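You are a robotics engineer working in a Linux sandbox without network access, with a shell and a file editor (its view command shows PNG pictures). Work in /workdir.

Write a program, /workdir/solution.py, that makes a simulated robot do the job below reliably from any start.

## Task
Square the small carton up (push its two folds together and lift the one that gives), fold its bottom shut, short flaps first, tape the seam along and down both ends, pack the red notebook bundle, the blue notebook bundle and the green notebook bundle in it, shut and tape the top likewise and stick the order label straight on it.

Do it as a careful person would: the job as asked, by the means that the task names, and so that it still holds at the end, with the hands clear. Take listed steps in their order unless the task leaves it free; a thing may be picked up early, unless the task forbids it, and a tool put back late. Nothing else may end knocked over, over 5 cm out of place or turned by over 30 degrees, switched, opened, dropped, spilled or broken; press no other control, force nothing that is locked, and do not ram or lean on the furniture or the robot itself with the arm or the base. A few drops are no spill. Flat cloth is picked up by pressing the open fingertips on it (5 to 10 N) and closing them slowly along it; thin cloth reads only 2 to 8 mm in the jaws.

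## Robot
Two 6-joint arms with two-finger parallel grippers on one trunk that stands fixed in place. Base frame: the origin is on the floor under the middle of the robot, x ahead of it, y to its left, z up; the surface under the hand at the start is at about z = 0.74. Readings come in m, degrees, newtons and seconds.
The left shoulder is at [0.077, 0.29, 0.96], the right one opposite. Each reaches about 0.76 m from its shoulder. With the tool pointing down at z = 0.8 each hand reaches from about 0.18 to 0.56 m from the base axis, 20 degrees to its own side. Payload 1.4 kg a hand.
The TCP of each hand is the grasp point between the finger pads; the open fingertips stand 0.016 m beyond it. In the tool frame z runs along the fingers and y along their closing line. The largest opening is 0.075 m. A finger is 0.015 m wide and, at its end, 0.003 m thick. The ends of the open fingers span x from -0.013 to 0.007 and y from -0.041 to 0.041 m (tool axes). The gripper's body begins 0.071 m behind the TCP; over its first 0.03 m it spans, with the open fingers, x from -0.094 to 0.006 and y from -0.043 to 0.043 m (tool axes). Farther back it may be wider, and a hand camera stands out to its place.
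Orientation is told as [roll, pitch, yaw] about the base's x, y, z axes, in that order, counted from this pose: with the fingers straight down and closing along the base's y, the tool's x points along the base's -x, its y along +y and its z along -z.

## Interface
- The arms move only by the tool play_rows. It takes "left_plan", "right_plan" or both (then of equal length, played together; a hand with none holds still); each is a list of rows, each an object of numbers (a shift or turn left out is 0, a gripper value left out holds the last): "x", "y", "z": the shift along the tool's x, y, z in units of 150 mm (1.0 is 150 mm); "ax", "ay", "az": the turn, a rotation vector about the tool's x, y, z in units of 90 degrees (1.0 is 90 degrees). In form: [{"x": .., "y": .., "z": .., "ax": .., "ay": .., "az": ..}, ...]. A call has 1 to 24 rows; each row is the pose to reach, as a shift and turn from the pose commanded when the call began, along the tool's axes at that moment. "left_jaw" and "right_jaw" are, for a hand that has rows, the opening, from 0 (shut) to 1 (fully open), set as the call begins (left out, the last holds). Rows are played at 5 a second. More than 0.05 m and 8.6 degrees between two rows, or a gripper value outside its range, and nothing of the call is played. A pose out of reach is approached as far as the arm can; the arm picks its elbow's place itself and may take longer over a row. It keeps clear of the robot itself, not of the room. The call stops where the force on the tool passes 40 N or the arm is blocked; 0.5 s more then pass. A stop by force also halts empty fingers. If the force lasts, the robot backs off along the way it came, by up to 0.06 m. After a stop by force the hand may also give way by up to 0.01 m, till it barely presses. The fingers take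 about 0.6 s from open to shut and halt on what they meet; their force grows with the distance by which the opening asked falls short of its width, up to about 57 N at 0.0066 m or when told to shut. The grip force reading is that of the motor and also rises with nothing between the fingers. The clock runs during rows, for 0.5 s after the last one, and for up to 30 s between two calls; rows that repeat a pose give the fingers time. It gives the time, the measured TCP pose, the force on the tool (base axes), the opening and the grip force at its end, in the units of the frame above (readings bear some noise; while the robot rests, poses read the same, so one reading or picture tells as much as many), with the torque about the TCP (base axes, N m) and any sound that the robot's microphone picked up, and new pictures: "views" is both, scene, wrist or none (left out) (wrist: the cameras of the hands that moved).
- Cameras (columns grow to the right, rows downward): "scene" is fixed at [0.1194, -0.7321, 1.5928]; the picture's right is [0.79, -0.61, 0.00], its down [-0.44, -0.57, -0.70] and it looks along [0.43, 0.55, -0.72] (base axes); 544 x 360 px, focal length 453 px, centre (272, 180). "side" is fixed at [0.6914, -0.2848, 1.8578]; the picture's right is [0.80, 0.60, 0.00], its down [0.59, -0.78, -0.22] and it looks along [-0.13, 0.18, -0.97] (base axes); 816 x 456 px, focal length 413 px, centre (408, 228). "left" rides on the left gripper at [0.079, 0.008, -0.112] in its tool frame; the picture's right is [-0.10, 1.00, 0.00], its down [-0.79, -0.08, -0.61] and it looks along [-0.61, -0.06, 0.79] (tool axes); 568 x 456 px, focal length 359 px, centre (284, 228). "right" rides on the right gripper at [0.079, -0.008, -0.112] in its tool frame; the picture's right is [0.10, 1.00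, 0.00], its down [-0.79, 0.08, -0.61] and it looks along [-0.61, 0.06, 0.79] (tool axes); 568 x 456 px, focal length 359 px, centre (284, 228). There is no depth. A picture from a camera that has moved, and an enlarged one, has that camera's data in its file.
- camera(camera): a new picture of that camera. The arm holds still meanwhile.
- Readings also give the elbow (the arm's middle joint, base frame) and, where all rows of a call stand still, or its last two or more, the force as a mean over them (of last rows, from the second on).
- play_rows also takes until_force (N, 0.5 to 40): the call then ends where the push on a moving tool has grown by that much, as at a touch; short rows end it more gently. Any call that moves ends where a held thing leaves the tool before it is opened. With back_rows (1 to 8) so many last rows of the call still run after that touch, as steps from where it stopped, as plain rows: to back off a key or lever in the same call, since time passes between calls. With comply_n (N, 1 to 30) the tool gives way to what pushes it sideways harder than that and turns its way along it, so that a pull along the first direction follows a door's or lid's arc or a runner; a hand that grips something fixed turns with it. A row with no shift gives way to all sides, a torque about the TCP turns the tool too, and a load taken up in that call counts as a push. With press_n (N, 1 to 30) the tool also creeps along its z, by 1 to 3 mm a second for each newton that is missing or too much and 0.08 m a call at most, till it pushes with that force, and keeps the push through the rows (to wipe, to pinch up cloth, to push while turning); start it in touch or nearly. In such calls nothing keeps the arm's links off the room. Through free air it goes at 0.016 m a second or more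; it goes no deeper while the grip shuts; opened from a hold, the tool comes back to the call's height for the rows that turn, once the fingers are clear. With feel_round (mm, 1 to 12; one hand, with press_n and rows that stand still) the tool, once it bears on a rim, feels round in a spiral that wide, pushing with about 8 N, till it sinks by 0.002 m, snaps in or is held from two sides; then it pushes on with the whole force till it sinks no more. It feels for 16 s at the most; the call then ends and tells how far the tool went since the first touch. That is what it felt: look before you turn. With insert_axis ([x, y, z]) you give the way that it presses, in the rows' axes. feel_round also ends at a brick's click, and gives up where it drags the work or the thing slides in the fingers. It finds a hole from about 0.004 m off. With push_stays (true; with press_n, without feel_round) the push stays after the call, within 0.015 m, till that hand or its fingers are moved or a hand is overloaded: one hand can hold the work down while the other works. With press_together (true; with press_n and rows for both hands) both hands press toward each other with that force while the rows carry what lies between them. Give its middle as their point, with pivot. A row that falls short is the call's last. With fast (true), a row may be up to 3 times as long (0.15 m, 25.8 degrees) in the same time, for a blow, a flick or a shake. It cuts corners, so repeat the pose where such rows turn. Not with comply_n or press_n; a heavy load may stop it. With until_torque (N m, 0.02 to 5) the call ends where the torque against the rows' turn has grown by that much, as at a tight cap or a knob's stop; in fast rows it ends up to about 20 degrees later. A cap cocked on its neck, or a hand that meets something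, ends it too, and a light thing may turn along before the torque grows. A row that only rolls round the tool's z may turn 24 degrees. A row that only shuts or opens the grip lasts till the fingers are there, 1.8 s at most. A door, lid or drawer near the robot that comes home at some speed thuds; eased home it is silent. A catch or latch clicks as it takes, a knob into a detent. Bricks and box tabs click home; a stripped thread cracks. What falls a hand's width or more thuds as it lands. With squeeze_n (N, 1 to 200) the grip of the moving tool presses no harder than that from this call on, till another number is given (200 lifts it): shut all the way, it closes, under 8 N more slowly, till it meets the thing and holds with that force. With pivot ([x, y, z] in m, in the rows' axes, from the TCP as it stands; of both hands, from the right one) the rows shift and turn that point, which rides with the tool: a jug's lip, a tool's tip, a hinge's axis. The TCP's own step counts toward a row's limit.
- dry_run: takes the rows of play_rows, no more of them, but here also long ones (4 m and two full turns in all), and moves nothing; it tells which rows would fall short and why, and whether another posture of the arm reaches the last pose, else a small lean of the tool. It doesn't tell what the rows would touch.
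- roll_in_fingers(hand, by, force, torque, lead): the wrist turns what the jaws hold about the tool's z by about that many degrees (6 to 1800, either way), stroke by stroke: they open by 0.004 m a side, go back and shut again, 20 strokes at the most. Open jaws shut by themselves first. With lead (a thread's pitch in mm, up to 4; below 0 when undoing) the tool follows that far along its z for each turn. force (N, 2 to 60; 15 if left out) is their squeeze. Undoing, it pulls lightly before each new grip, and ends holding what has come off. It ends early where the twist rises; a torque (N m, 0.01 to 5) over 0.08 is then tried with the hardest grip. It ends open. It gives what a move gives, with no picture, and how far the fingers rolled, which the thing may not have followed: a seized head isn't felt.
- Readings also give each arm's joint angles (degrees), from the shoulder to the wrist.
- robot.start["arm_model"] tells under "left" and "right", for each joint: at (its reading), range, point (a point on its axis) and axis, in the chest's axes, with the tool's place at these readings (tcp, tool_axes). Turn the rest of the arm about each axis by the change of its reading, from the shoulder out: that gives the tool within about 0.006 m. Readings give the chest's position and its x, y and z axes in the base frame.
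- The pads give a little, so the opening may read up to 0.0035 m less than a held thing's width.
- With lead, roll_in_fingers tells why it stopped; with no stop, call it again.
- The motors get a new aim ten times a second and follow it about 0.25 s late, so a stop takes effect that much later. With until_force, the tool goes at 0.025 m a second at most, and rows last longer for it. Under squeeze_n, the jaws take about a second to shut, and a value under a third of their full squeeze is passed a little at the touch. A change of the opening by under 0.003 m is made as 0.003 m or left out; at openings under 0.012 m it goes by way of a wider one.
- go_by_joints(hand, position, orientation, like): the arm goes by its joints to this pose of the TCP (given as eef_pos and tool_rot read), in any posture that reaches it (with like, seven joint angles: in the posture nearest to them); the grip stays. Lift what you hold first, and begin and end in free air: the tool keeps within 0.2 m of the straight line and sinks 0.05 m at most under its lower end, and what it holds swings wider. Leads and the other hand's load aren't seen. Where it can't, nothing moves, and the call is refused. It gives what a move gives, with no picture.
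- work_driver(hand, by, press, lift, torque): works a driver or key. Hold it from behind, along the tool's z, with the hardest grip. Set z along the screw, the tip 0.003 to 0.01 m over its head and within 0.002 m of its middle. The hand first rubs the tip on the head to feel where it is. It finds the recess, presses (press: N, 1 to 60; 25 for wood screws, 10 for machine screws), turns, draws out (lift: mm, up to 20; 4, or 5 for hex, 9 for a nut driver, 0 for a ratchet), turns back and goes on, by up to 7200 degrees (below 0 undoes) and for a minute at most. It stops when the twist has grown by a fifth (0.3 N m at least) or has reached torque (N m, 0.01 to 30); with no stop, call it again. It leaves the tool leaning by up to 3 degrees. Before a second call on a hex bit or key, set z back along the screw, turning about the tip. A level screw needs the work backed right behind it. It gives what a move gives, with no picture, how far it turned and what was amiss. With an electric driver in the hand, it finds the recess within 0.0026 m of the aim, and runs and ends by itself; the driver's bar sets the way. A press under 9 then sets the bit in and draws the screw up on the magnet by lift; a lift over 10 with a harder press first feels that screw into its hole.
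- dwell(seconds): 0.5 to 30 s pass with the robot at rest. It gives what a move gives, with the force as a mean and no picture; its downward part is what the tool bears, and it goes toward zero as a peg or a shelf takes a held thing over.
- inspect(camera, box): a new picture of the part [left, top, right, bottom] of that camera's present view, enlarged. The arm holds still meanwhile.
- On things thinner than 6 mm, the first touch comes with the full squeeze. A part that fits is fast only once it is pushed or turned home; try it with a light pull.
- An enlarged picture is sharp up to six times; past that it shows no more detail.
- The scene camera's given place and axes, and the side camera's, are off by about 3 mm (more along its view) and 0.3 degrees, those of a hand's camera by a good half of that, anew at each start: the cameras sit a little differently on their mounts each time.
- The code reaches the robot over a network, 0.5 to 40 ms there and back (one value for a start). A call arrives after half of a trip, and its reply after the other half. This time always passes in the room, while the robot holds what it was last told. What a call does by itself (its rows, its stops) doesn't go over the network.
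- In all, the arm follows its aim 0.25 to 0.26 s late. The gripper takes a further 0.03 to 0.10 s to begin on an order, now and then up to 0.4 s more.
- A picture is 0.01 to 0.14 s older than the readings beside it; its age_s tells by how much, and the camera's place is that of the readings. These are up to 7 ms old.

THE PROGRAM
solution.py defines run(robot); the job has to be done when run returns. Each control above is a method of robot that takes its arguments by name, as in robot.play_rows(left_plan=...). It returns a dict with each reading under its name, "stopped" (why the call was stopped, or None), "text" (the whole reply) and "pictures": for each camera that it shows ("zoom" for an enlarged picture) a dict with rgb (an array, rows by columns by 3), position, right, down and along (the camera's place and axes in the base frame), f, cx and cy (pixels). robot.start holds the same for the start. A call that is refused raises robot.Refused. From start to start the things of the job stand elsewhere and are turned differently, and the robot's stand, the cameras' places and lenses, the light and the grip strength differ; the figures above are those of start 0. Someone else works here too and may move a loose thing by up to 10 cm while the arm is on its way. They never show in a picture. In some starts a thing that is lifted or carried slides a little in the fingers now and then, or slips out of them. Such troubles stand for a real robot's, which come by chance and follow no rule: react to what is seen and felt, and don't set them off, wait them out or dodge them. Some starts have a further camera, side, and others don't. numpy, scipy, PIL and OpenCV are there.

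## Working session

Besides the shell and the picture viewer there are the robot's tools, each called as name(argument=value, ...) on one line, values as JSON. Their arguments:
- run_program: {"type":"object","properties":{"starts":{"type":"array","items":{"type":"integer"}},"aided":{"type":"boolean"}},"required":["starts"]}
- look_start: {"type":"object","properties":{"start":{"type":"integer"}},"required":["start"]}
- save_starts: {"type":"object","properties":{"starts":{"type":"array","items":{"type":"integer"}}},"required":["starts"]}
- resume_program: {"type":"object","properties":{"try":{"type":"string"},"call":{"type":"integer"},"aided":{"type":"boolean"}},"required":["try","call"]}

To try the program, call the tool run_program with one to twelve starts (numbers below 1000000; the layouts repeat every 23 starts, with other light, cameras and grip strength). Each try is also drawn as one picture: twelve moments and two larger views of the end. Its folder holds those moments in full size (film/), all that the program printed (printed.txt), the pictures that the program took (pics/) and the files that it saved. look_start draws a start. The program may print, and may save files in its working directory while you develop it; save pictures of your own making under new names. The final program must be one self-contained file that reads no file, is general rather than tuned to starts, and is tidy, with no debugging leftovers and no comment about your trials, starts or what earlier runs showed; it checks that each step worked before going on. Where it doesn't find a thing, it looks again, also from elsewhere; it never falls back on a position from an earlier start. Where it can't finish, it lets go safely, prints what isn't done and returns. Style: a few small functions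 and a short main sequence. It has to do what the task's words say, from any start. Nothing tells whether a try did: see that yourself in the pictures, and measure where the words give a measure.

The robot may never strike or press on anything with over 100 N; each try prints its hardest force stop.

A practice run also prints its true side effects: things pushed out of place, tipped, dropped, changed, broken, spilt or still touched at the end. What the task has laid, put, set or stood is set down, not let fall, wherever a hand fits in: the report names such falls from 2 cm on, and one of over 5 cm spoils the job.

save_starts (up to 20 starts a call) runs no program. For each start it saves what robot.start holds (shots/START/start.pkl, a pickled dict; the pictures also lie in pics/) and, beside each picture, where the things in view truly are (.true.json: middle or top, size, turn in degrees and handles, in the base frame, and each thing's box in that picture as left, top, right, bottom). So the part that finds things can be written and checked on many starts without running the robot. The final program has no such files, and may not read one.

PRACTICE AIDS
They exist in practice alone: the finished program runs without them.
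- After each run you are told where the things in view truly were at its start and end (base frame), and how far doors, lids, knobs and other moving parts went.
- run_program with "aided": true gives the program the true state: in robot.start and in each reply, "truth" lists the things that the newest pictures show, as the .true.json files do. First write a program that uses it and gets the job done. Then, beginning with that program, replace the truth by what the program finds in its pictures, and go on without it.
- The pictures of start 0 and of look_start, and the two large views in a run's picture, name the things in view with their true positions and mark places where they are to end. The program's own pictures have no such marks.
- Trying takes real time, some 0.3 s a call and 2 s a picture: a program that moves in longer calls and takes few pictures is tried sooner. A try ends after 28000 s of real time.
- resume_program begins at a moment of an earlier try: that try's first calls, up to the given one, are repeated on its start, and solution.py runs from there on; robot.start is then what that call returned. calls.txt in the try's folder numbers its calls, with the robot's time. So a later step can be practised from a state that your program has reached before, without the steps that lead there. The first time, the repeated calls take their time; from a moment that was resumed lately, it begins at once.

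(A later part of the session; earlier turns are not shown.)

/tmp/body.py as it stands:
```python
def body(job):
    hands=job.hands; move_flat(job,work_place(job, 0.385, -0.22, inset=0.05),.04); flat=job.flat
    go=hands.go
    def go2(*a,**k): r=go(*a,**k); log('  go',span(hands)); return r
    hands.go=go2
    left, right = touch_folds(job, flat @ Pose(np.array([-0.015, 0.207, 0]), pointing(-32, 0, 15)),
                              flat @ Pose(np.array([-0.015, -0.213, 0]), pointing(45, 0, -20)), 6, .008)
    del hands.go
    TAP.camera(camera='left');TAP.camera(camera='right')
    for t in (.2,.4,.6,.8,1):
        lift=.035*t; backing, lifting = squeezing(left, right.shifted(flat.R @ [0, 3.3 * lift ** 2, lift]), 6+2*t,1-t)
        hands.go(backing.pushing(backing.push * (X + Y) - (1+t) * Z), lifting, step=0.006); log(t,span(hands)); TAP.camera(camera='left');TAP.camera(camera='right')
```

```bash
cd /workdir && ls && wc -l src/*.py && cat src/6_carton.py
```

```text
dev
last.sh
mont.py
pics
runs
shots
solution.py
src
start0
  362 src/1_core.py
   56 src/2_shapes.py
  214 src/3_vision.py
  205 src/4_find.py
  222 src/5_stage.py
  283 src/6_carton.py
  125 src/7_shut.py
  216 src/8_tape.py
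  174 src/9_pack.py
 1857 total


# ---------------------------------------------------------------- making up the carton

LYING = rot(Y, -90)
OPEN, SPRUNG, SHUT = (0, 0, 0, 0), (50, 90, 50, 90), (90, 90, 90, 90)
Stance = namedtuple("Stance", "upper lower lying", defaults=(False,))


def view_from_side(job, name, target, aside):
    """A hand's view of a target from its own side."""
    place = np.array([0.27 if name == "left" else 0.24, min(target[1] + SIDE[name] * aside, 0.2), 1.17])
    return job.eyes.look(name, place, target)


def carton_views(job, middle, aside=0.3):
    return [view_from_side(job, name, middle, aside) for name in SIDE] + job.eyes.enlarged(middle, 0.26)


def fit_carton(views, guess, stance):
    """The carton's place and skew, near the guess; and how sure that is."""
    def middle(x, y, yaw, skew):
        return on_table(x, y, yaw) @ (Pose(HALF_WIDTH * cos(skew) * Z, LYING) if stance.lying else
                                      Pose((HALF_HEIGHT + FLAP * cos(stance.lower)) * Z))

    def shape(*values):
        return middle(*values).at(carton_plates(values[3], stance.upper, stance.lower))

    guesses = [*guess.p[:2], guess.yaw, 0] + block(*[(-0.08, -0.04, 0, 0.04, 0.08)] * 2, (-15, 0, 15), (0,))
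    masks = [ndimage.binary_fill_holes(view.shows(CARD)) for view in views]
    values, sureness = fit_shape(views, masks, shape, guesses, (0.01, 0.01, 4, 4))
    for _ in range(2 if stance.upper == OPEN else 0):
        filled = [mask | (view.covered([middle(*values).at(MOUTH)]) > 0) for view, mask in zip(views, masks)]
        values, sureness = fit_shape(views, filled, shape, [values], (0.004, 0.004, 2, 2))
    return values, sureness


def find_carton(job, guess, *stances):
    """Finds the carton in one of these stances, or as it last stood. False if it is in none of them."""
    for aside, enough in ((0.3, 0.8), (0.22, 0.72)):
        job.views = carton_views(job, guess.p + 0.09 * Z, aside)
        fits = [(*fit_carton(job.views, guess, stance), stance) for stance in stances or [job.stance]]
        values, sureness, stance = max(fits, key=lambda fit: fit[1])
        guess = on_table(*values[:3])
        if sureness > enough:
            job.carton, job.skew, job.stance = guess, values[3], stance
            return True
    return False


def expect_carton(job, guess, *stances):
    if not find_carton(job, guess, *stances):
        raise Failed("the carton does not stand as it should")


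def squeezing(left, right, force, down=0.0):
    """Aims with which the two fingertips push toward each other."""
    line = unit(right.p - left.p)
    return left.pushing(force * line - down * Z), right.pushing(-force * line - down * Z)


def span(hands):
    return norm(hands.left.now.p - hands.right.now.p)


def touch_folds(job, left, right, force, gap=0.004):
    """Brings both hands down on the table beside the flat carton and squeezes it.

    The gap between the right hand's fingers sets how high its leading fingertip meets the fold.
    """
    hands, along = job.hands, job.flat.R[:, 1]
    hands.swing("left", left.shifted(0.13 * Z), left_jaw=0)
    hands.swing("right", right.shifted(0.13 * Z), right_jaw=gap)
    hands.go(left.shifted(0.02 * Z), right.shifted(0.02 * Z))
    left, right = (aim.shifted(-0.003 * Z).pushing(-1.5 * Z) for aim in (left, right))
    hands.both([(left, right), (left.shifted(-0.015 * along), right.shifted(0.03 * along))], step=0.006)
    left, right = Pose(hands.left.now.p, left.R), Pose(hands.right.now.p, right.R)
    hands.go(*squeezing(left, right, force, down=1))
    return left, right


def leave_folds(job, left, right):
    job.hands.both([(left.shifted([0, 0.015, up]), right.shifted([0, -0.015, up])) for up in (0, 0.13)])


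def find_flat(job):
    for aside in (0.3, 0.22):
        place, sureness = fit_flat(carton_views(job, job.flat.p, aside))
        job.flat = on_table(*place)
        if sureness > SURE:
            return job.flat
    raise Failed("the flat carton is not to be seen")


def slide_flat(job, goal):
    """Slides the flat carton to the goal by its two folded edges."""
    def easiest(name, x):
        aims = [Pose(job.flat.at([x, SIDE[name] * 0.207, 0]), pointing(-SIDE[name] * roll, pitch, job.flat.yaw / 2 + yaw))
                for roll, yaw, pitch in product((30, 20), (0, 20, -20), (0, -15, -30))]
        return min(((awkwardness(job, name, aim), aim) for aim in aims), key=lambda choice: choice[0])

    choices = min(([easiest(name, x) for name in SIDE] for x in (-0.02, -0.09)), key=lambda pair: pair[0][0] + pair[1][0])
    left, right = touch_folds(job, choices[0][1], choices[1][1], 4)
    log('slide', span(job.hands), [c[0] for c in choices])
    left = goal @ Pose(job.flat.local(left.p), pointing(-30))
    right = goal @ Pose(job.flat.local(right.p), pointing(30))
    job.hands.go(*squeezing(left, right, 4), step=0.012)
    log('slid', span(job.hands))
    leave_folds(job, left, right)
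    job.flat = goal


def move_flat(job, goal, leeway=0.03):
    for _ in range(4):
        if find_flat(job).steps_to(goal, leeway, 270 * leeway) < 1:
            return
        slide_flat(job, goal)
    raise Failed("the flat carton would not slide")


def open_up(job, gap):
    """Pushes the folds together and lifts the one that gives.

    Tells how much farther apart the fingertips are than the folds; nothing if the carton stayed flat.
    """
    hands, flat = job.hands, job.flat
    left, right = touch_folds(job, flat @ Pose(np.array([-0.015, 0.207, 0]), pointing(-32, 0, 15)),
                              flat @ Pose(np.array([-0.015, -0.213, 0]), pointing(45, 0, -20)), 6, gap)
    shut = span(hands)
    for force, lift in ((8, 0.035), (12, 0.035), (16, 0.04), (12, 0.08)):
        backing, lifting = squeezing(left, right.shifted(flat.R @ [0, 3.3 * lift ** 2, lift]), force)
        hands.go(backing.pushing(backing.push * (X + Y) - 2 * Z), lifting, step=0.006)
        log(force, span(hands) - shut)
    if 0.008 < shut - span(hands) < 0.04:
        return shut - 0.382
    hands.go(*squeezing(left, right, 5), step=0.01)
    leave_folds(job, left, right)


def bend_past_square(job, place, slack):
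    """Goes on pushing the folds together, on the way to that place, so that the carton springs back to square."""
    hands, height = job.hands, job.hands.left.aim.p[2] - TABLE

    def opened(where, angle, force, lift=0.0, roll=52):
        tipped = where @ Pose(np.array([-0.015, -0.11, height + lift]), rot(X, 0.75 * max(0, angle - 100)))
        left, right = tipped.at([(0, 0.22, 0), (0, -0.16 * cos(angle), 0.16 * sin(angle))])
        return squeezing(Pose(left, where.R @ pointing(-roll, 0, 15)),
                         Pose(right + slack * unit(right - left), where.R @ pointing(45, 0, -20)), force)

    start = job.flat @ Pose(0.08 * Y)
    hands.both([opened(start, 45, 8, roll=32), opened(start.toward(place, 0.3), 65, 5, 0.008, roll=32),
                opened(place, 85, 3, 0.008), opened(place, 100, 2)], step=0.012)
    hands.both([opened(place, 120, 2), opened(place, 135, 2), opened(place, 135, 5)], step=0.01, wait=15)
    log('135')
    hands.both([opened(place, 120, 2), opened(place, 100, 1), opened(place, 85, 0)], step=0.01)
    log('85')
    hands.go(*(arm.aim @ Pose(-0.04 * Z) for arm in (hands.left, hands.right)), step=0.01)
    hands.go(hands.left.aim.shifted([0, 0.03, 0.2]), hands.right.aim.shifted([0, -0.03, 0.06]))


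def roll_carton(job, edge, goal, axle, turn, pitches):
    """Holds the end walls between two fingertips and tips the carton about an edge, which goes to the goal meanwhile.

    axle: where the fingertips hold it, from the edge; pitches: those of the hands at the start and at the end.
    """
    hands = job.hands

    def held(t, force, gap=0.004, lift=0.0, down=0.0):
        base = edge.toward(goal, min(1, t / 0.7))
        middle = base @ Pose(rot(Y, turn * t) @ axle + lift * Z)
        pitch = np.interp(t, (0, 0.72), pitches)
        return squeezing(Pose(middle.at((HALF_LENGTH + gap) * Y), pointing(-35, pitch, base.yaw)),
                         Pose(middle.at((-HALF_LENGTH - gap) * Y), pointing(35, pitch, min(base.yaw, 10))), force, down)

    for name, aim in zip(SIDE, held(0, 0, 0.07, 0.25 - axle[2])):
        hands.swing(name, aim, **{name + "_jaw": 0})
    hands.both([held(0, 0, 0.06, 0.04), held(0, 0, 0.025)])
    hands.settle(*SIDE)
    hands.both([held(0, 0), held(0, 5)], step=0.008)
    log('axle', span(hands))
    hands.both([held(t, 5, lift=0.01 + 0.02 * t) for t in np.linspace(0.05, 0.72, 8)], step=0.012)
    log('65')
    hands.both([held(t, 5, down=2) for t in np.linspace(0.72, 1, 6)], step=0.012)
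    log('90')
    hands.both([held(1, 0), held(1, 0, 0.03)], step=0.008)
    hands.both([held(1, 0, 0.06, 0.03), held(1, 0, 0.07, 0.25 - (rot(Y, turn) @ axle)[2])])


def carry_by_flaps(job, goal):
    """Takes the carton by its two short flaps and sets it down square at the goal."""
    hands, height = job.hands, job.lid.p[2] - TABLE + 0.05

    def held(place, lift, skew=0.0):
        return [place @ Pose(np.array([0, side * (HALF_LENGTH - 0.004), height + lift]), pointing(0, -38, skew))
                for side in SIDE.values()]

    for name, aim in zip(SIDE, held(job.carton, 0.06, job.skew)):
        hands.swing(name, aim, **{name + "_jaw": 0.06})
    hands.go(*held(job.carton, 0, job.skew), step=0.015)
    hands.settle(*SIDE)
    hands.go(*held(job.carton, 0, job.skew), left_jaw=0, right_jaw=0, wait=3)
    log('flaps', hands.left.width, hands.right.width)
    hands.both([held(job.carton, 0.012), held(goal, 0.012)], step=0.015)
    hands.settle(*SIDE)
    hands.go(*held(goal, -0.002), step=0.005)
    log('down')
    hands.go(*held(goal, -0.002), left_jaw=0.04, right_jaw=0.04, wait=2)
    hands.go(*held(goal, 0.06))
    expect_carton(job, goal)


def work_place(job, x, y, yaw=0.0, inset=0.095):
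    """A place in front of the robot, moved ahead if it is less than the inset from the table's edge."""
    return on_table(max(x, job.near_edge + inset), y, yaw)


def turn_carton(job, goal):
    """Slides the carton to the goal, with its end walls between two fingertips."""
    hands, start = job.hands, job.carton

    def held(t, force=0.0, gap=0.004, rise=0.0):
        place = start.toward(goal, t).shifted((job.lid.p[2] - TABLE - 0.028 + rise) * Z)
        return squeezing(place @ Pose((HALF_LENGTH + gap) * Y, pointing(-32, -18)),
                         place @ Pose(-(HALF_LENGTH + gap) * Y, pointing(29, -22 - 0.6 * place.yaw)), force)

    for name, aim in zip(SIDE, held(0, 0, 0.04, 0.11)):
        hands.swing(name, aim, **{name + "_jaw": 0})
    hands.go(*held(0, 0, 0.025))
    hands.settle(*SIDE)
    hands.both([held(0)] + [held(t, 5 if job.bundles else 10) for t in np.linspace(0, 1, 9)], step=0.01)
    log('turned')
    hands.both([held(1), held(1, 0, 0.025), held(1, 0, 0.04, 0.11)], step=0.015)
    expect_carton(job, goal)


def move_carton(job, goal):
    for _ in range(3):
        if job.carton.steps_to(goal, 0.025, 6) < 1:
            return
        turn_carton(job, goal)
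    if job.carton.steps_to(goal, 0.05, 12) > 1:
        raise Failed("the carton would not slide")


def square_up(job):
    place, opened = work_place(job, 0.385, -0.22, inset=0.05), work_place(job, 0.43, -0.24)
    if job.flat.p[1] > place.p[1] - 0.03:
        move_gun(job, gun_stand(job))
    move_flat(job, place)
    move_gun(job, gun_stand(job))
    mark('slid')
    for gap in (0.008, 0.005, 0.009, 0.0065, 0, 0.008):
        move_flat(job, place, 0.04)
        slack = open_up(job, gap)
        if slack is not None:
            bend_past_square(job, opened, slack)
            if find_carton(job, opened, Stance(OPEN, 0, lying=True)):
                return
    raise Failed("the carton would not open")


def tip_over(job, stance, place, edges, axle, pitches):
    """Tips the carton into that stance at that place; edges: how far ahead of its middle it turns, before and after."""
    for _ in range(3):
        roll_carton(job, job.carton @ Pose(edges[0] * X), place @ Pose(edges[1] * X), np.array(axle), 90 * np.sign(edges[0]), pitches)
        expect_carton(job, place, stance, job.stance)
        if job.stance == stance:
            return
    raise Failed("the carton would not tip over")


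def lay_within_reach(job):
    """Where the lying carton has got to a place at which the hands cannot tip it, carries it back."""
    place = work_place(job, 0.43, -0.22)
    if job.carton.steps_to(place, 0.045, 20) > 1:
        roll_carton(job, job.carton, place, 0.11 * Z, 0, (-20, -20))
        expect_carton(job, place)


def stand_upside_down(job):
    lay_within_reach(job)
    tip_over(job, Stance(OPEN, 0), work_place(job, 0.385, -0.12), (HALF_HEIGHT + FLAP, -HALF_WIDTH), (-0.17, 0, 0.092), (-68, 4))
    carry_by_flaps(job, work_place(job, 0.38, -0.05))
```

```bash
cd /workdir && cat src/1_core.py
```

```text
"""Makes up a small carton, packs three notebook bundles in it, tapes it shut and labels it.

Lengths are in metres, angles in degrees and forces in newtons.
"""
import re
from collections import namedtuple
from contextlib import contextmanager, suppress
from functools import partial
from itertools import product, starmap

import cv2
import numpy as np
from scipy import ndimage
from scipy.optimize import least_squares, lsq_linear
from scipy.spatial.transform import Rotation

X, Y, Z = np.eye(3)
ZERO = np.zeros(3)
SIDE = {"left": 1, "right": -1}
TABLE = 0.74
FINGERTIP = 0.014 * Z
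WIDE = 0.075


class Failed(Exception):
    """A step did not work."""


class Slipped(Failed):
    """What a hand carried has left its fingers."""


# ---------------------------------------------------------------- geometry

def sin(angle):
    return np.sin(np.radians(angle))


def cos(angle):
    return np.cos(np.radians(angle))


def norm(v):
    return np.linalg.norm(v, axis=-1)


def unit(v):
    return np.asarray(v, float) / norm(v)


def heading(v):
    return np.degrees(np.arctan2(v[1], v[0]))


def wrap(angle, period=360):
    return (angle + period / 2) % period - period / 2


def rot(axis, angle):
    return cv2.Rodrigues(np.radians(angle) * axis)[0]


def rotvec(R):
    return Rotation.from_matrix(R).as_rotvec(degrees=True)


def axes(z, x):
    """Axes with the given z, and x as near to the given one as can be."""
    y = unit(np.cross(z, x))
    return np.column_stack([np.cross(y, unit(z)), y, unit(z)])


def pointing(roll=0.0, pitch=0.0, yaw=0.0):
    """The axes of a tool that is turned from straight down about x, then y, then z."""
    return rot(Z, yaw) @ rot(Y, pitch) @ rot(X, roll) @ np.diag([-1.0, 1.0, -1.0])


class Pose(namedtuple("Pose", "p R push", defaults=(np.eye(3), ZERO))):
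    """A place and its axes; as a hand's aim, also the force that the hand is to exert there."""

    def __matmul__(self, other):
        return Pose(self.at(other.p), self.R @ other.R, self.R @ other.push)

    def at(self, points):
        return self.p + np.asarray(points) @ self.R.T

    def local(self, points):
        return (np.asarray(points) - self.p) @ self.R

    def inverse(self):
        return Pose(self.local(ZERO), self.R.T)

    def shifted(self, by):
        return self._replace(p=self.p + np.asarray(by))

    def pushing(self, force):
        return self._replace(push=np.asarray(force, float))

    def toward(self, other, t):
        return Pose(self.p + t * (other.p - self.p), self.R @ rot(rotvec(self.R.T @ other.R), t),
                    self.push + t * (other.push - self.push))

    def steps_to(self, other, length, angle):
        return max(norm(other.p - self.p) / length, norm(rotvec(self.R.T @ other.R)) / angle)

    @property
    def yaw(self):
        return heading(self.R[:, 0])


def on_table(x, y, yaw, height=0.0):
    return Pose(np.array([x, y, TABLE + height]), rot(Z, yaw))


def block(*spans):
    """The corners of a block that spans these x, y and z."""
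    return np.array(list(product(*spans)), float)


def outline(corners):
    """The corners of a piece, and points on the lines between them."""
    return (corners[:, None] + 2 * corners).reshape(-1, 3) / 3


def outside(points, corners):
    """How far points lie outside a block (below zero inside it)."""
    over = np.maximum(corners.min(0) - points, points - corners.max(0))
    return norm(np.maximum(over, 0)) + np.minimum(over.max(-1), 0)


# ---------------------------------------------------------------- arms

class Arm:
    """One arm: its kinematics, the errors of its joints and what it has last been told.

    Aims are those of its tip: the fingertip, or a point of the thing that it holds.
    """
    STIFFNESS = np.radians([50, 70, 70, 12, 9, 9])
    FRICTION_LAG = np.array([0.35, 0.55, 0.52, 0.65, 0.47, 0.37])
    PLAY = np.array([0.08, 0.08, 0.08, 0.2, 0.3, 0.3])
    JOINTS = [0, 1, 3, 4, 5, 6]
    STRAIGHT_ELBOW = 21
    USUAL = np.array([21, 36, 99, 45, 90, 21])

    def __init__(self, name, start):
        model, chest = start["arm_model"][name], np.array(start["chest position"])
        self.name = name
        self.rest, self.limits, points, hinges = (np.array(model[key], float)[self.JOINTS]
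                                                  for key in ("at", "range", "point", "axis"))
        self.limits[2, 0] = self.STRAIGHT_ELBOW
        self.points, self.hinges = points + chest, hinges / norm(hinges)[:, None]
        self.rest_tool = Pose(model["tcp"] + chest, axes(model["tool_axes"][2], model["tool_axes"][0]))
        self.error, self.shift, self.camera_shift, self.lag = np.zeros(6), ZERO, ZERO, np.zeros(6)
        self.tip, self.weight, self.weight_at, self.aim = Pose(FINGERTIP), 0.0, ZERO, self.rest_tool
        self.read(start)
        self.rebase()

    def chain(self, q):
        """The tool's pose, and each joint's point and axis, at these joint angles."""
        link, points, hinges = Pose(self.shift), [], []
        for point, hinge, angle in zip(self.points, self.hinges, q - self.rest):
            points.append(link.at(point))
            hinges.append(link.R @ hinge)
            turn = link.R @ rot(hinge, angle)
            link = Pose(points[-1] - turn @ point, turn)
        return link @ self.rest_tool, np.array(points), np.array(hinges)

    def tool(self, q):
        return self.chain(q)[0]

    def working(self, q):
        return self.tool(q) @ self.tip

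    def solve(self, aim, q):
        """Joint angles near q that reach the aim; at a joint's limit its place counts before its axes."""
        low, high = self.limits.T + self.error + [[3], [-3]]
        weight = 0.2
        for _ in range(50):
            if np.any((q < low + 0.01) | (q > high - 0.01)):
                weight = 0.03
            tool, points, hinges = self.chain(q)
            place = tool @ self.tip
            miss = np.r_[aim.p - place.p, weight * np.radians(rotvec(aim.R @ place.R.T))]
            jacobian = np.vstack([np.cross(hinges, place.p - points).T, weight * hinges.T])
            step = lsq_linear(np.vstack([jacobian, 0.017 * np.eye(6)]), np.degrees(np.r_[miss, np.zeros(6)]),
                              (low - q, high - q), method="bvls").x
            if abs(step).max() < 0.02:
                break
            q = q + step * min(1, 12 / abs(step).max())
        return q

    def posture(self, aim):
        """Joint angles for an aim, wherever the arm is now."""
        base = heading(aim.p - self.points[0]) * self.hinges[0, 2]
        tries = [self.solve(aim, np.array([base, 20, 95, 30, 90, roll])) for roll in (0, -80, 80)]
        return min(tries, key=lambda q: round(self.working(q).steps_to(aim, 0.002, 2)))

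    def strain(self, aim):
        """How far an aim is out of reach, in millimetres or degrees."""
        return self.working(self.posture(aim)).steps_to(aim, 0.001, 1)

    def read(self, reply):
        self.reading = Pose(np.array(reply[self.name + "_eef_pos"]), pointing(*reply[self.name + "_tool_rot"]))
        self.motors = np.array(reply[self.name + "_joint angles"])[self.JOINTS]
        self.q = self.motors + self.error + self.flex(self.motors, self.aim.push)
        self.width = reply[self.name + "_width"]
        self.force = np.array(reply[self.name + "_force"])

    def rebase(self):
        """After a stop, the robot counts rows from about where the hand is."""
        self.told_q, self.aim_q, self.aim = self.motors, self.q, self.now
        self.trim, self.adrift = np.zeros(6), True

    def correct(self, error, miss, camera_shift):
        """Takes on the errors of the joints, of the tool's place over the table and of the camera's mount."""
        self.q, self.aim_q = self.q + error - self.error, self.aim_q + error - self.error
        self.shift = miss + self.tool(self.USUAL).p - self.tool(self.USUAL + error + self.flex(self.USUAL, ZERO)).p
        self.error, self.camera_shift = error, camera_shift
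        self.aim = self.working(self.aim_q)

    @property
    def now(self):
        return self.working(self.q)

    def carry(self, weight=0.0, weight_at=ZERO, tip=Pose(FINGERTIP)):
        """Says what the hand holds, in the tool's axes; without arguments, nothing."""
        self.weight, self.weight_at, self.tip, self.trim = weight, weight_at, tip, np.zeros(6)
        self.aim = self.working(self.aim_q)

    def lead(self, q, push, own_weight=0.0):
        """How far ahead of q the soft joints have to be told, to bear their load and to push."""
        tool, points, hinges = self.chain(q)
        loads = ((self.tip.p, push), (self.weight_at, self.weight * Z), ((-0.03, 0, -0.1), own_weight * Z))
        return sum(np.cross(hinges, tool.at(at) - points) @ force for at, force in loads) / self.STIFFNESS

    def flex(self, q, push):
        """How far the gears give beyond what the motors read, by bending and by their play."""
        lead = self.lead(q, push, own_weight=7.0)
        return -0.05 * lead - self.PLAY * np.tanh(3 * lead * self.STIFFNESS)

    def orders(self, aims):
        """For each aim: itself, its joint angles, the lag by friction and the joint angles to ask for."""
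        q, lag = self.aim_q, self.lag
        for aim in aims:
            before, q = q, self.solve(aim, q)
            if self.working(q).steps_to(aim, 0.008, 45) > 1:
                raise Failed(f"the {self.name} hand cannot reach {aim.p.round(2)}")
            lag = np.clip(lag + 4 * (q - before), -self.FRICTION_LAG, self.FRICTION_LAG)
            asked = q - self.error - self.flex(q, aim.push) + lag + self.trim + self.lead(q, aim.push)
            yield aim, q, lag, np.clip(asked, self.limits[:, 0] + 1.5, self.limits[:, 1] - 1.5)

    def row(self, asked):
        change = self.tool(self.told_q).inverse() @ self.tool(asked)
        values = np.r_[change.p / 0.15, rotvec(change.R) / 90]
        return dict(zip(("x", "y", "z", "ax", "ay", "az"), values.tolist()))


class Hands:
    """Moves the two arms."""

    def __init__(self, robot):
        self.robot = robot
        self.left, self.right = Arm("left", robot.start), Arm("right", robot.start)
        self.heard = ""

    def __getitem__(self, name):
        return getattr(self, name)

    def go(self, left=None, right=None, step=0.03, wait=0, left_jaw=None, right_jaw=None, **options):
        """Moves through an aim or a list of aims a hand; jaws are openings. False if it was stopped."""
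        ways = {arm: [arm.aim] + ([way] if isinstance(way, Pose) else list(way))
                for arm, way in ((self.left, left), (self.right, right)) if way is not None}
        aims = {arm: [] for arm in ways}
        for k in range(1, min(map(len, ways.values()))):
            count = int(max(max(way[k - 1].steps_to(way[k], step, 7), norm(way[k].push - way[k - 1].push) / 2.5)
                            for way in ways.values()) * 0.999) + 1
            for arm, way in ways.items():
                aims[arm] += [way[k - 1].toward(way[k], (i + 1) / count) for i in range(count)]
        jaws = {"left_jaw": left_jaw, "right_jaw": right_jaw}
        options.update({key: float(width / WIDE) for key, width in jaws.items() if width is not None})
        orders = {arm: list(arm.orders(way + way[-1:] * wait)) for arm, way in aims.items()}
        for _ in range(60):
            orders = self.subdivide(orders)
            played = self.play({arm: rows[:24] for arm, rows in orders.items()}, options)
            if played is None:
                return False
            orders = {arm: rows[played:] for arm, rows in orders.items()}
            if not all(orders.values()):
                return True
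        raise Failed("an arm cannot go the way that it should")

    @staticmethod
    def subdivide(orders):
        """Puts in more rows where the step between two is longer than the robot takes."""
        rows, last = {arm: [] for arm in orders}, {arm: arm.told_q for arm in orders}
        for together in zip(*orders.values()):
            count = int(max(arm.tool(last[arm]).steps_to(arm.tool(order[3]), 0.044, 7.7)
                            for arm, order in zip(orders, together))) + 1
            for arm, order in zip(orders, together):
                rows[arm] += [(*order[:3], q) for q in np.linspace(last[arm], order[3], count + 1)[1:]]
                last[arm] = order[3]
        return rows

    def play(self, orders, options):
        """Tells how many rows are done; nothing if the arms cannot go on."""
        plans = {arm.name + "_plan": [arm.row(order[3]) for order in rows] for arm, rows in orders.items()}
        reply = self.robot.play_rows(**plans, **options)
        self.heard += reply.get("heard") or ""
        short = re.search(r"out of reach.*?rows? (\d+)", reply["text"])
        for arm, rows in orders.items():
            played = int(short[1]) if short else len(rows)
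            arm.aim, arm.aim_q, arm.lag, arm.told_q = rows[played - 1]
            arm.adrift |= bool(short)
        for arm in (self.left, self.right):
            arm.read(reply)
            if reply["stopped"]:
                arm.rebase()
            elif re.search(arm.name + " hand out of reach.*would meet", reply["text"]):
                arm.told_q = arm.told_q + arm.q - arm.aim_q
        for arm in orders:
            if arm.weight and arm.width < 0.008:
                arm.carry()
                raise Slipped(f"something slipped out of the {arm.name} hand")
        stop = re.search(r"stopped in row (\d+)", reply["text"])
        if not stop:
            return played
        if "left the tool" in reply["text"]:
            return int(stop[1]) - 1

    def both(self, pairs, **options):
        return self.go(*zip(*pairs), **options)

    def swing(self, name, aim, **options):
        """Goes to an aim through free air, each joint turning evenly."""
        arm = self[name]
        goal = arm.posture(aim)
        way = np.linspace(arm.aim_q, goal, int(abs(goal - arm.aim_q).max() / 5) + 2)[1:]
        arm.trim = np.zeros(6)
        if self.go(**{name: [arm.working(q) for q in way]}, **{"step": 0.04, **options}) and arm.adrift:
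            self.anchor(arm)

    def anchor(self, arm):
        """Tells the robot outright where a hand in free air is to be, so that its rows count from there again."""
        told = arm.tool(arm.told_q)
        angles = Rotation.from_matrix(told.R @ pointing()).as_euler("xyz", degrees=True)
        with suppress(self.robot.Refused):
            arm.read(self.robot.go_by_joints(hand=arm.name, position=(told.p - arm.shift).tolist(), orientation=angles.tolist(),
                                             like=np.insert(arm.told_q, 2, 0).tolist()))
            arm.adrift = False

    def grip(self, name, width, **options):
        """Sets the jaws where the hand is, and tells the opening that they come to."""
        self.go(**{name: self[name].aim, name + "_jaw": width}, wait=3, **options)
        return self[name].width

    def settle(self, *names):
        """In free air, takes out what these hands are still off their aims."""
        for name in 3 * names:
            arm = self[name]
            if arm.now.steps_to(arm.working(arm.aim_q), 0.0015, 1.0) > 1:
                arm.trim = arm.trim + np.clip(0.8 * (arm.aim_q - arm.q), -3, 3)
                self.go(**{name: arm.aim})
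```

```bash
cd /workdir && cat src/9_pack.py src/7_shut.py; cat dev/final.py; cat dev/body.py
```

```text
# ---------------------------------------------------------------- packing

def stand_upright(job):
    """Tips the carton toward the robot, twice."""
    tip_over(job, Stance(SHUT, 0, lying=True), work_place(job, 0.44, -0.2), (-HALF_WIDTH, HALF_HEIGHT + FLAP), (0.126, 0, 0.144), (0, -55))
    lay_within_reach(job)
    tip_over(job, Stance(OPEN, 90), work_place(job, 0.40, -0.16), (-HALF_HEIGHT, HALF_WIDTH), (0.093, 0, 0.097), (0, -55))
    carry_by_flaps(job, work_place(job, 0.37, -0.035, inset=0.05))


def pack_bundles(job):
    rest(job, "right")
    for colour, slot in zip(BUNDLE_COLOURS, (-0.052, 0.002, 0.056)):
        despite_slips(job, colour, partial(pack, slot=slot))
    expect_carton(job, job.carton)


def pack(job, colour, slot):
    """Stands a bundle across the carton, that far from its middle."""
    hands = job.hands

    def inside(along, lift):
        return bundle_grip(job.carton @ Pose(np.array([0, along, BUNDLE_HEIGHT + 0.008 + lift])))

    hands.go(left=hands.left.aim.shifted(0.22 * Z))
    hands.swing("left", inside(0.03, 0.215))
    hands.settle("left")
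    hands.go(left=[inside(0.03, 0.14), inside(slot, 0.11)], step=0.015)
    hands.settle("left")
    set_down(job, "left", inside(slot, 0), 0.052)
    for along, lift in ((0.03, 0.17), (-0.01, 0.2)):
        hands.go(left=inside(along, lift))
        view = job.eyes.take("left")
        patches = blobs(view, view.shows(BUNDLE_COLOURS[colour]), BUNDLE_HEIGHT + 0.008)
        if np.any(norm(patches - job.carton.at(slot * Y)[:2]) < 0.05):
            del job.bundles[colour]
            return
    raise Failed(f"the {colour} bundle is not in the carton")


# ---------------------------------------------------------------- labelling

LABEL_SPOT = Pose(np.array([0.03, 0, 0.003]), rot(Z, -90))


def labelling_place(job):
    """Where the carton is clear of the hand that takes the label."""
    return work_place(job, 0.41, min(-0.25, job.label.at([-0.16, -0.1, 0])[1] - 0.18), 10)


def label_grip(label, tilt=22):
    """The aim that has the label's near end between an upper and a lower finger."""
    return label @ Pose(-0.042 * X, axes(cos(tilt) * X - sin(tilt) * Z, Y))


def label_on_feeder(job):
    place, sureness = fit_label(job.eyes.take("left"))
    log('feeder', sureness, norm(place.p - job.label.p))
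    return sureness > 0.6 and norm(place.p - job.label.p) < 0.03


def pinch_label(hands, label):
    """Grips the end of the label that stands out; backs off while the feeder's lip is between the fingers too."""
    hands.go(left=label_grip(label @ Pose(-0.04 * X)), step=0.015)
    hands.settle("left")
    for back in np.arange(0, 0.03, 0.006):
        hands.go(left=label_grip(label @ Pose(-back * X)), step=0.015)
        hands.settle("left")
        if hands.grip("left", 0) < 0.002:
            return
        log('lip', hands.left.width)
        hands.grip("left", 0.02)


def take_label(job):
    hands = job.hands
    for deeper in (0, 0.004, 0.008, 0.012):
        label = find_label(job, job.label.p)
        above = label_grip(label @ Pose(0.16 * Z - 0.04 * X))
        hands.swing("left", above, left_jaw=0.035)
        if label_on_feeder(job):
            pinch_label(hands, label @ Pose(deeper * X))
            hands.go(left=hands.left.aim.shifted(label.R @ [-0.02, 0, 0.03]), step=0.006)
            hands.go(left=above, step=0.012)
            if not label_on_feeder(job):
                return
    raise Failed("the order label does not come off its feeder")


def on_label(spot, along, force=0.0, height=0.004):
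    return spot @ Pose(np.array([along, 0, height]), rot(Z, 90) @ from_end(-1, 25), -force * Z)


def dabs(spot, places):
    return [on_label(spot, along, force, height) for along in places
            for force, height in ((0, 0.015), (0, 0.002), (7, 0.002), (7, 0.002), (0, 0.004), (0, 0.015))]


def stick_label(job, spot):
    """Lays the label on from its free end, holds it down with the right hand, lets go of it and presses it on."""
    hands = job.hands

    def laid(angle):
        return label_grip(spot @ Pose(0.097 * np.array([1 - cos(angle), 0, sin(angle)])))

    hands.swing("left", laid(38).shifted(0.05 * Z))
    hands.go(left=laid(38).shifted(0.015 * Z))
    hands.settle("left")
    hands.go(left=[laid(angle) for angle in (38, 28, 18, 7)], step=0.005)
    hands.swing("right", on_label(spot, 0.045, 0, 0.06), right_jaw=0.04)
    hands.go(right=dabs(spot, (0.045, 0.028))[:-2], step=0.008)
    hands.grip("left", 0.012)
    hands.go(left=laid(7).shifted(spot.R @ [-0.05, 0, 0.005]), step=0.004)
    hands.go(left=laid(7).shifted(spot.R @ [-0.14, 0, 0.08]))
    hands.go(right=[on_label(spot, 0.028, 0, 0.015)] + dabs(spot, (0.014, 0, -0.014, -0.028, -0.04, -0.052, 0.038, 0.052)), step=0.008)
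    hands.go(right=on_label(spot, 0.06, 0, 0.08))
    log('rubbed', tr('order label'))


def label_seen(job, spot):
    """Whether one of the last views shows a pale oblong that lies straight at the spot."""
    guesses = [*spot.p[:2], spot.yaw] + block(*[np.linspace(-0.03, 0.03, 11)] * 2, (-8, 0, 8))
    fits = [climb(partial(contrast, view, -abs(view.tint), across_rim(LABEL, (0.002, 0.005)), height=spot.p[2] - TABLE),
                  guesses, (0.003, 0.003, 2)) for view in job.views]
    log('labelled', [(round(wrap(place[2] - spot.yaw)), round(float(sureness), 2)) for place, sureness in fits])
    return any(sureness > 0.5 and abs(wrap(place[2] - spot.yaw)) < 5 for place, sureness in fits)


def label_carton(job):
    rest(job, "right")
    take_label(job)
    stick_label(job, job.lid @ LABEL_SPOT)
    find_carton(job, job.carton)
    if not label_seen(job, job.lid @ LABEL_SPOT):
        raise Failed("the order label is not straight on the carton")


# ---------------------------------------------------------------- the job

def put_gun_back(job):
    rest(job, "left")
    move_gun(job, job.gun_home)
    rest(job, "right")


def let_go_safely(job):
    """Lowers what a hand still carries till it bears on something, and takes both hands away."""
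    for name in SIDE:
        arm = job.hands[name]
        with suppress(Failed, job.hands.robot.Refused):
            if arm.weight:
                job.hands.go(**{name: Pose(np.r_[arm.aim.p[:2], TABLE + 0.01], arm.aim.R)}, step=0.005, until_force=10)
        with suppress(Failed, job.hands.robot.Refused):
            let_go(job, name)


STEPS = ((survey, "finding the things"), (make_room, "making room"), (square_up, "squaring the carton up"),
         (stand_upside_down, "standing it on its head"), (shut_flaps, "folding its bottom"), (tape_bottom, "taping its bottom"),
         (stand_upright, "standing it upright"), (pack_bundles, "packing the bundles"), (shut_flaps, "folding its top"),
         (tape_top, "taping its top"), (label_carton, "labelling it"), (put_gun_back, "putting the tape gun back"))


def run(robot):
    job = Job(robot)
    for done, (step, _) in enumerate(STEPS):
        try:
            step(job)
        except (Failed, robot.Refused) as trouble:
            let_go_safely(job)
            print(f"Stopped: {trouble}. Not done: {', '.join(what for _, what in STEPS[done:])}.")
            return
    print("The carton is packed, taped and labelled.")


# ---------------------------------------------------------------- shutting the flaps

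SHORT_HINGE, LONG_HINGE = 0.107, 0.08
BACK_FLAP_UP, LONG_FLAPS_UP = (50, 90, 25, 90), (0, 50, 0, 50)


def from_end(side, tilt, twist=0):
    """The axes of a hand that reaches in over an end of the carton, with its jaws closing across the seam."""
    return rot(Y, twist) @ axes(-cos(tilt) * Z - side * sin(tilt) * Y, side * Y)


def on_flap(hinge, outward, angle, R, force, reach=0.06):
    """The aim that pushes on the outside of a flap, which is folded in by that angle."""
    face, to_tip = sin(angle) * Z + cos(angle) * outward, cos(angle) * Z - sin(angle) * outward
    return Pose(hinge + reach * to_tip + 0.005 * face, R, -force * face)


def fold_short_flaps(job, lid, fold):
    def folded(angle, force):
        return [lid @ on_flap(side * SHORT_HINGE * Y - 0.004 * Z, side * Y, angle, from_end(side, 45), force)
                for side in SIDE.values()]

    for name, aim in zip(SIDE, folded(-40, 0)):
        job.hands.swing(name, aim.shifted(0.05 * Z), **{name + "_jaw": 0})
    job.hands.go(*folded(-20, 0), step=0.015)
    job.hands.settle(*SIDE)
    job.hands.both([folded(0, 0)] + [folded(angle, 3) for angle in np.linspace(10, fold, 8)], step=0.01)
    log('short')
    job.hands.go(*(aim.shifted(0.1 * Z) for aim in folded(80, 0)))


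def straddling(lid, twist, opening, inward, beside=0.008, height=0.0, force=0.0, tilt=55):
    """The aims at which each hand has one finger on a short flap and the other behind the back flap."""
    finger = np.array([0.078 - beside, 0, height]) + rot(Y, twist) @ X * opening / 2
    return [lid @ Pose(finger + side * (SHORT_HINGE - inward) * Y, from_end(side, tilt, twist), -force * Z) for side in SIDE.values()]


def pinching(lid, twist, opening, inward, force):
    """The aim at which the right hand has the back flap's end between its fingers."""
    return straddling(lid, twist, opening, inward, height=0.003, force=force, tilt=78)[1]


def trap_short_flaps(job, lid):
    """Holds the short flaps down and tips the back flap over them; the right hand keeps it there."""
    hands = job.hands
    hands.go(*straddling(lid, -25, WIDE, 0.045, 0.03, 0.085, tilt=45), left_jaw=WIDE, right_jaw=WIDE, wait=1)
    hands.both([straddling(lid, -25, WIDE, 0.04, 0.02, 0.05), straddling(lid, -25, WIDE, 0.045, 0.02, -0.003, 4),
                straddling(lid, -35, WIDE, 0.045, 0.014, 0, 6)], step=0.012)
    log('down')
    for twist, opening, inward in ((-40, 0.05, 0.04), (-50, 0.03, 0.035), (-55, 0.01, 0.03)):
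        hands.go(*straddling(lid, twist, opening, inward, force=7), step=0.005, left_jaw=opening, right_jaw=opening, wait=1)
    log('trap')
    hands.go(right=pinching(lid, -55, 0.01, 0.02, 4))
    log('tilt')
    hands.go(right=pinching(lid, -55, 0.004, 0.02, 4), right_jaw=0, wait=1)
    log('pinch', hands.right.width)
    hands.go(left=straddling(lid, -52, 0.03, 0.03, 0.014, force=2)[0], left_jaw=0.03, wait=1)
    log('open')
    hands.go(left=straddling(lid, -52, 0.03, 0.028, 0.034, 0.008)[0], step=0.012)
    log('up')
    hands.go(straddling(lid, -52, 0.03, -0.04, 0.034, 0.008)[0], hands.right.aim.pushing(lid.R @ [0, -1.5, -4]), step=0.015)
    log('out')


def on_front_flap(lid, x, y, z, ahead=0.0, down=0.0):
    return lid @ Pose(np.array([x, y, z]), from_end(1, 30, -35), ahead * X - down * Z)


def on_back_flap(lid, angle, force=0.0, y=-0.04):
    return lid @ on_flap(LONG_HINGE * X + y * Y, X, angle, from_end(-1, 52), force, np.interp(angle, (20, 90), (0.064, 0.053)))


def fold_front_flap(job, lid):
    """While the right hand holds the back flap, the left one presses the front flap down. Tells where the lid then is."""
    hands = job.hands

    def front(x, y, z, ahead=0.0, down=0.0):
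        return on_front_flap(lid, x, y, z, ahead, down), pinching(lid, -55, 0.004, 0.02, 0).pushing(-ahead * lid.R[:, 0])

    hands.both([front(0, 0.16, 0.1), front(-0.115, -0.01, 0.11), front(-0.115, -0.01, 0.065)], left_jaw=0)
    log('before')
    hands.both([front(-0.07, -0.01, 0.067, 2), front(-0.035, -0.01, 0.065, 3, 2), front(-0.005, -0.01, 0.048, 2.5, 3),
                front(-0.008, 0.01, 0.025, 1, 4), front(-0.025, 0.03, 0, 0, 10)], step=0.01)
    log('front')
    slid = (hands.right.now.p - hands.right.aim.p) * (X + Y)
    hands.go(right=pinching(lid, -50, 0.03, 0.02, 2), right_jaw=0.03, wait=1)
    hands.go(right=pinching(lid, -45, 0.03, -0.04, 0), step=0.015)
    log('out')
    return lid.shifted(slid)


def hold_front_flap(job, lid):
    """Presses the front flap down once more, and takes the right hand behind the back flap."""
    job.hands.swing("left", on_front_flap(lid, -0.06, 0.03, 0.13))
    job.hands.swing("right", on_back_flap(lid, 0, y=-0.14).shifted(0.08 * Z))
    job.hands.go(left=[on_front_flap(lid, -0.04, 0.03, 0.05), on_front_flap(lid, -0.025, 0.03, 0, 0, 10)], step=0.01)
    return lid


def fold_back_flap(job, lid):
    """While the left hand holds the front flap down, the right one presses the back flap down; then both let go."""
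    hands, back = job.hands, partial(on_back_flap, lid)
    hands.go(right=[back(0, y=-0.14), back(0)], right_jaw=0)
    hands.go(right=[back(angle, 4) for angle in (20, 35, 50, 65, 78)] + [back(90, 10)], step=0.008, wait=15)
    log('shut')
    hands.both([(on_front_flap(lid, -0.03, 0.03, 0.04), back(65)), (on_front_flap(lid, -0.06, 0.03, 0.07), back(30))])
    hands.go(hands.left.aim.shifted(0.06 * Z), hands.right.aim.shifted(0.06 * Z))


def shut_flaps(job):
    """Folds the upper flaps, the short ones first. The long ones spring half way back till they are taped."""
    for _ in range(4):
        if job.stance.upper == BACK_FLAP_UP:
            lid = hold_front_flap(job, job.lid)
        else:
            fold_short_flaps(job, job.lid, 93 if job.stance.lower else 112)
            trap_short_flaps(job, job.lid)
            lid = fold_front_flap(job, job.lid)
        fold_back_flap(job, lid)
        expect_carton(job, job.carton, *(job.stance._replace(upper=flaps) for flaps in (SPRUNG, BACK_FLAP_UP, LONG_FLAPS_UP)))
        if job.stance.upper == SPRUNG:
            return
    raise Failed("the flaps would not stay folded")
"""writes the final solution.py: the sources without development calls"""
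import glob,re
src=''.join(open(f).read() for f in sorted(glob.glob('/workdir/src/*.py')))
src=re.sub(r'^ +(log|mark|gunrep|gunlog)\(.*\n','',src,flags=re.M)
src=re.sub(r'^ +self\.heard .*\n','',src,flags=re.M)
compile(src,'s','exec'); open('/workdir/solution.py','w').write(src); print(src.count('\n'),'lines')
def body(job): steps(job)
```

resume_program(try="097_start202", call=115, aided=true)

```text
start 202: the program ran to its end; ended at 183 s after 28 calls; force stops 0; side effects: none; picture: runs/098_start202/film.png
truly, at the start (base frame, m): small carton middle [0.37, -0.079, 0.742], turned -97.0 degrees; notebook bundle middle [0.525, 0.337, 0.786], turned -83.0 degrees; small carton inside top [0.32, -0.073, 0.823], turned -97.0 degrees; notebook bundle middle [0.405, 0.162, 0.786], turned -46.0 degrees; notebook bundle middle [0.361, 0.326, 0.786], turned -76.0 degrees; order label middle [0.625, 0.206, 0.815], turned -98.0 degrees; small carton left bottom flap middle [0.281, -0.038, 0.748], turned to 0.0 degrees (shut 90.0, open 0.0); small carton front bottom flap middle [0.274, -0.068, 0.742], turned to 0.0 degrees (shut 90.0, open 0.0); small carton left wall middle [0.373, -0.049, 0.748], turned to 2.0 degrees (shut 90.0, open 0.0); small carton back bottom flap middle [0.255, -0.227, 0.751], turned to 0.0 degrees (shut 90.0, open 0.0); small carton back wall middle [0.351, -0.238, 0.751], turned to 178.0 degrees (shut 90.0, open 0.0); small carton left top flap middle [0.465, -0.06, 0.748], turned to 0.0 degrees (shut 90.0, open 0.0); small carton right bottom flap middle [0.256, -0.257, 0.745], turned to -0.0 degrees (shut 90.0, open 0.0); small carton front top flap middle [0.465, -0.09, 0.742], turned to 0.0 degrees (shut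 90.0, open 0.0); small carton right wall middle [0.347, -0.268, 0.745], turned to 2.0 degrees (shut 90.0, open 0.0); small carton back top flap middle [0.447, -0.249, 0.751], turned to 0.0 degrees (shut 90.0, open 0.0)
truly, at the end (base frame, m): small carton middle [0.385, -0.113, 0.742], turned -91.0 degrees; notebook bundle middle [0.525, 0.337, 0.786], turned -83.0 degrees; small carton inside top [0.336, -0.112, 0.823], turned -91.0 degrees; notebook bundle middle [0.4, 0.191, 0.786], turned -90.0 degrees; notebook bundle middle [0.361, 0.326, 0.786], turned -76.0 degrees; order label middle [0.625, 0.206, 0.815], turned -98.0 degrees; small carton left wall middle [0.386, -0.083, 0.748], turned to 2.0 degrees (shut 90.0, open 0.0); small carton left bottom flap middle [0.293, -0.082, 0.748], turned to 0.0 degrees (shut 90.0, open 0.0); small carton right wall middle [0.382, -0.303, 0.745], turned to 2.0 degrees (shut 90.0, open 0.0); small carton front bottom flap middle [0.289, -0.112, 0.742], turned to 0.0 degrees (shut 90.0, open 0.0); small carton back wall middle [0.383, -0.273, 0.751], turned to 178.0 degrees (shut 90.0, open 0.0); small carton right bottom flap middle [0.29, -0.302, 0.745], turned to -0.0 degrees (shut 90.0, open 0.0); small carton left top flap middle [0.478, -0.085, 0.748], turned to 0.0 degrees (shut 90.0, open 0.0); small carton right top flap middle [0.475, -0.305, 0.745], turned to -0.0 degrees (shut 90.0, open 0.0); small carton back bottom flap middle [0.286, -0.272, 0.751], turned to 0.0 degrees (shut 90.0, open 0.0); small carton front top flap middle [0.482, -0.115, 0.742], turned to 0.0 degrees (shut 90.0, open 0.0)
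truly, parts that move: small carton left bottom flap turns from 90 (shut) to 0 (open) degrees: 0 at the start, 0 to 0 on the way, 0 at the end; small carton front bottom flap turns from 90 (shut) to 0 (open) degrees: 0 at the start, 0 to 0 on the way, 0 at the end; small carton left wall turns from 90 (shut) to 0 (open) degrees: 2 at the start, 2 to 2 on the way, 2 at the end; small carton back bottom flap turns from 90 (shut) to 0 (open) degrees: 0 at the start, 0 to 0 on the way, 0 at the end; small carton back wall turns from 90 (shut) to 0 (open) degrees: 178 at the start, 178 to 178 on the way, 178 at the end; small carton left top flap turns from 90 (shut) to 0 (open) degrees: 0 at the start, 0 to 0 on the way, 0 at the end; small carton right bottom flap turns from 90 (shut) to 0 (open) degrees: -0 at the start, -0 to -0 on the way, -0 at the end; small carton front top flap turns from 90 (shut) to 0 (open) degrees: 0 at the start, 0 to 0 on the way, 0 at the end
```

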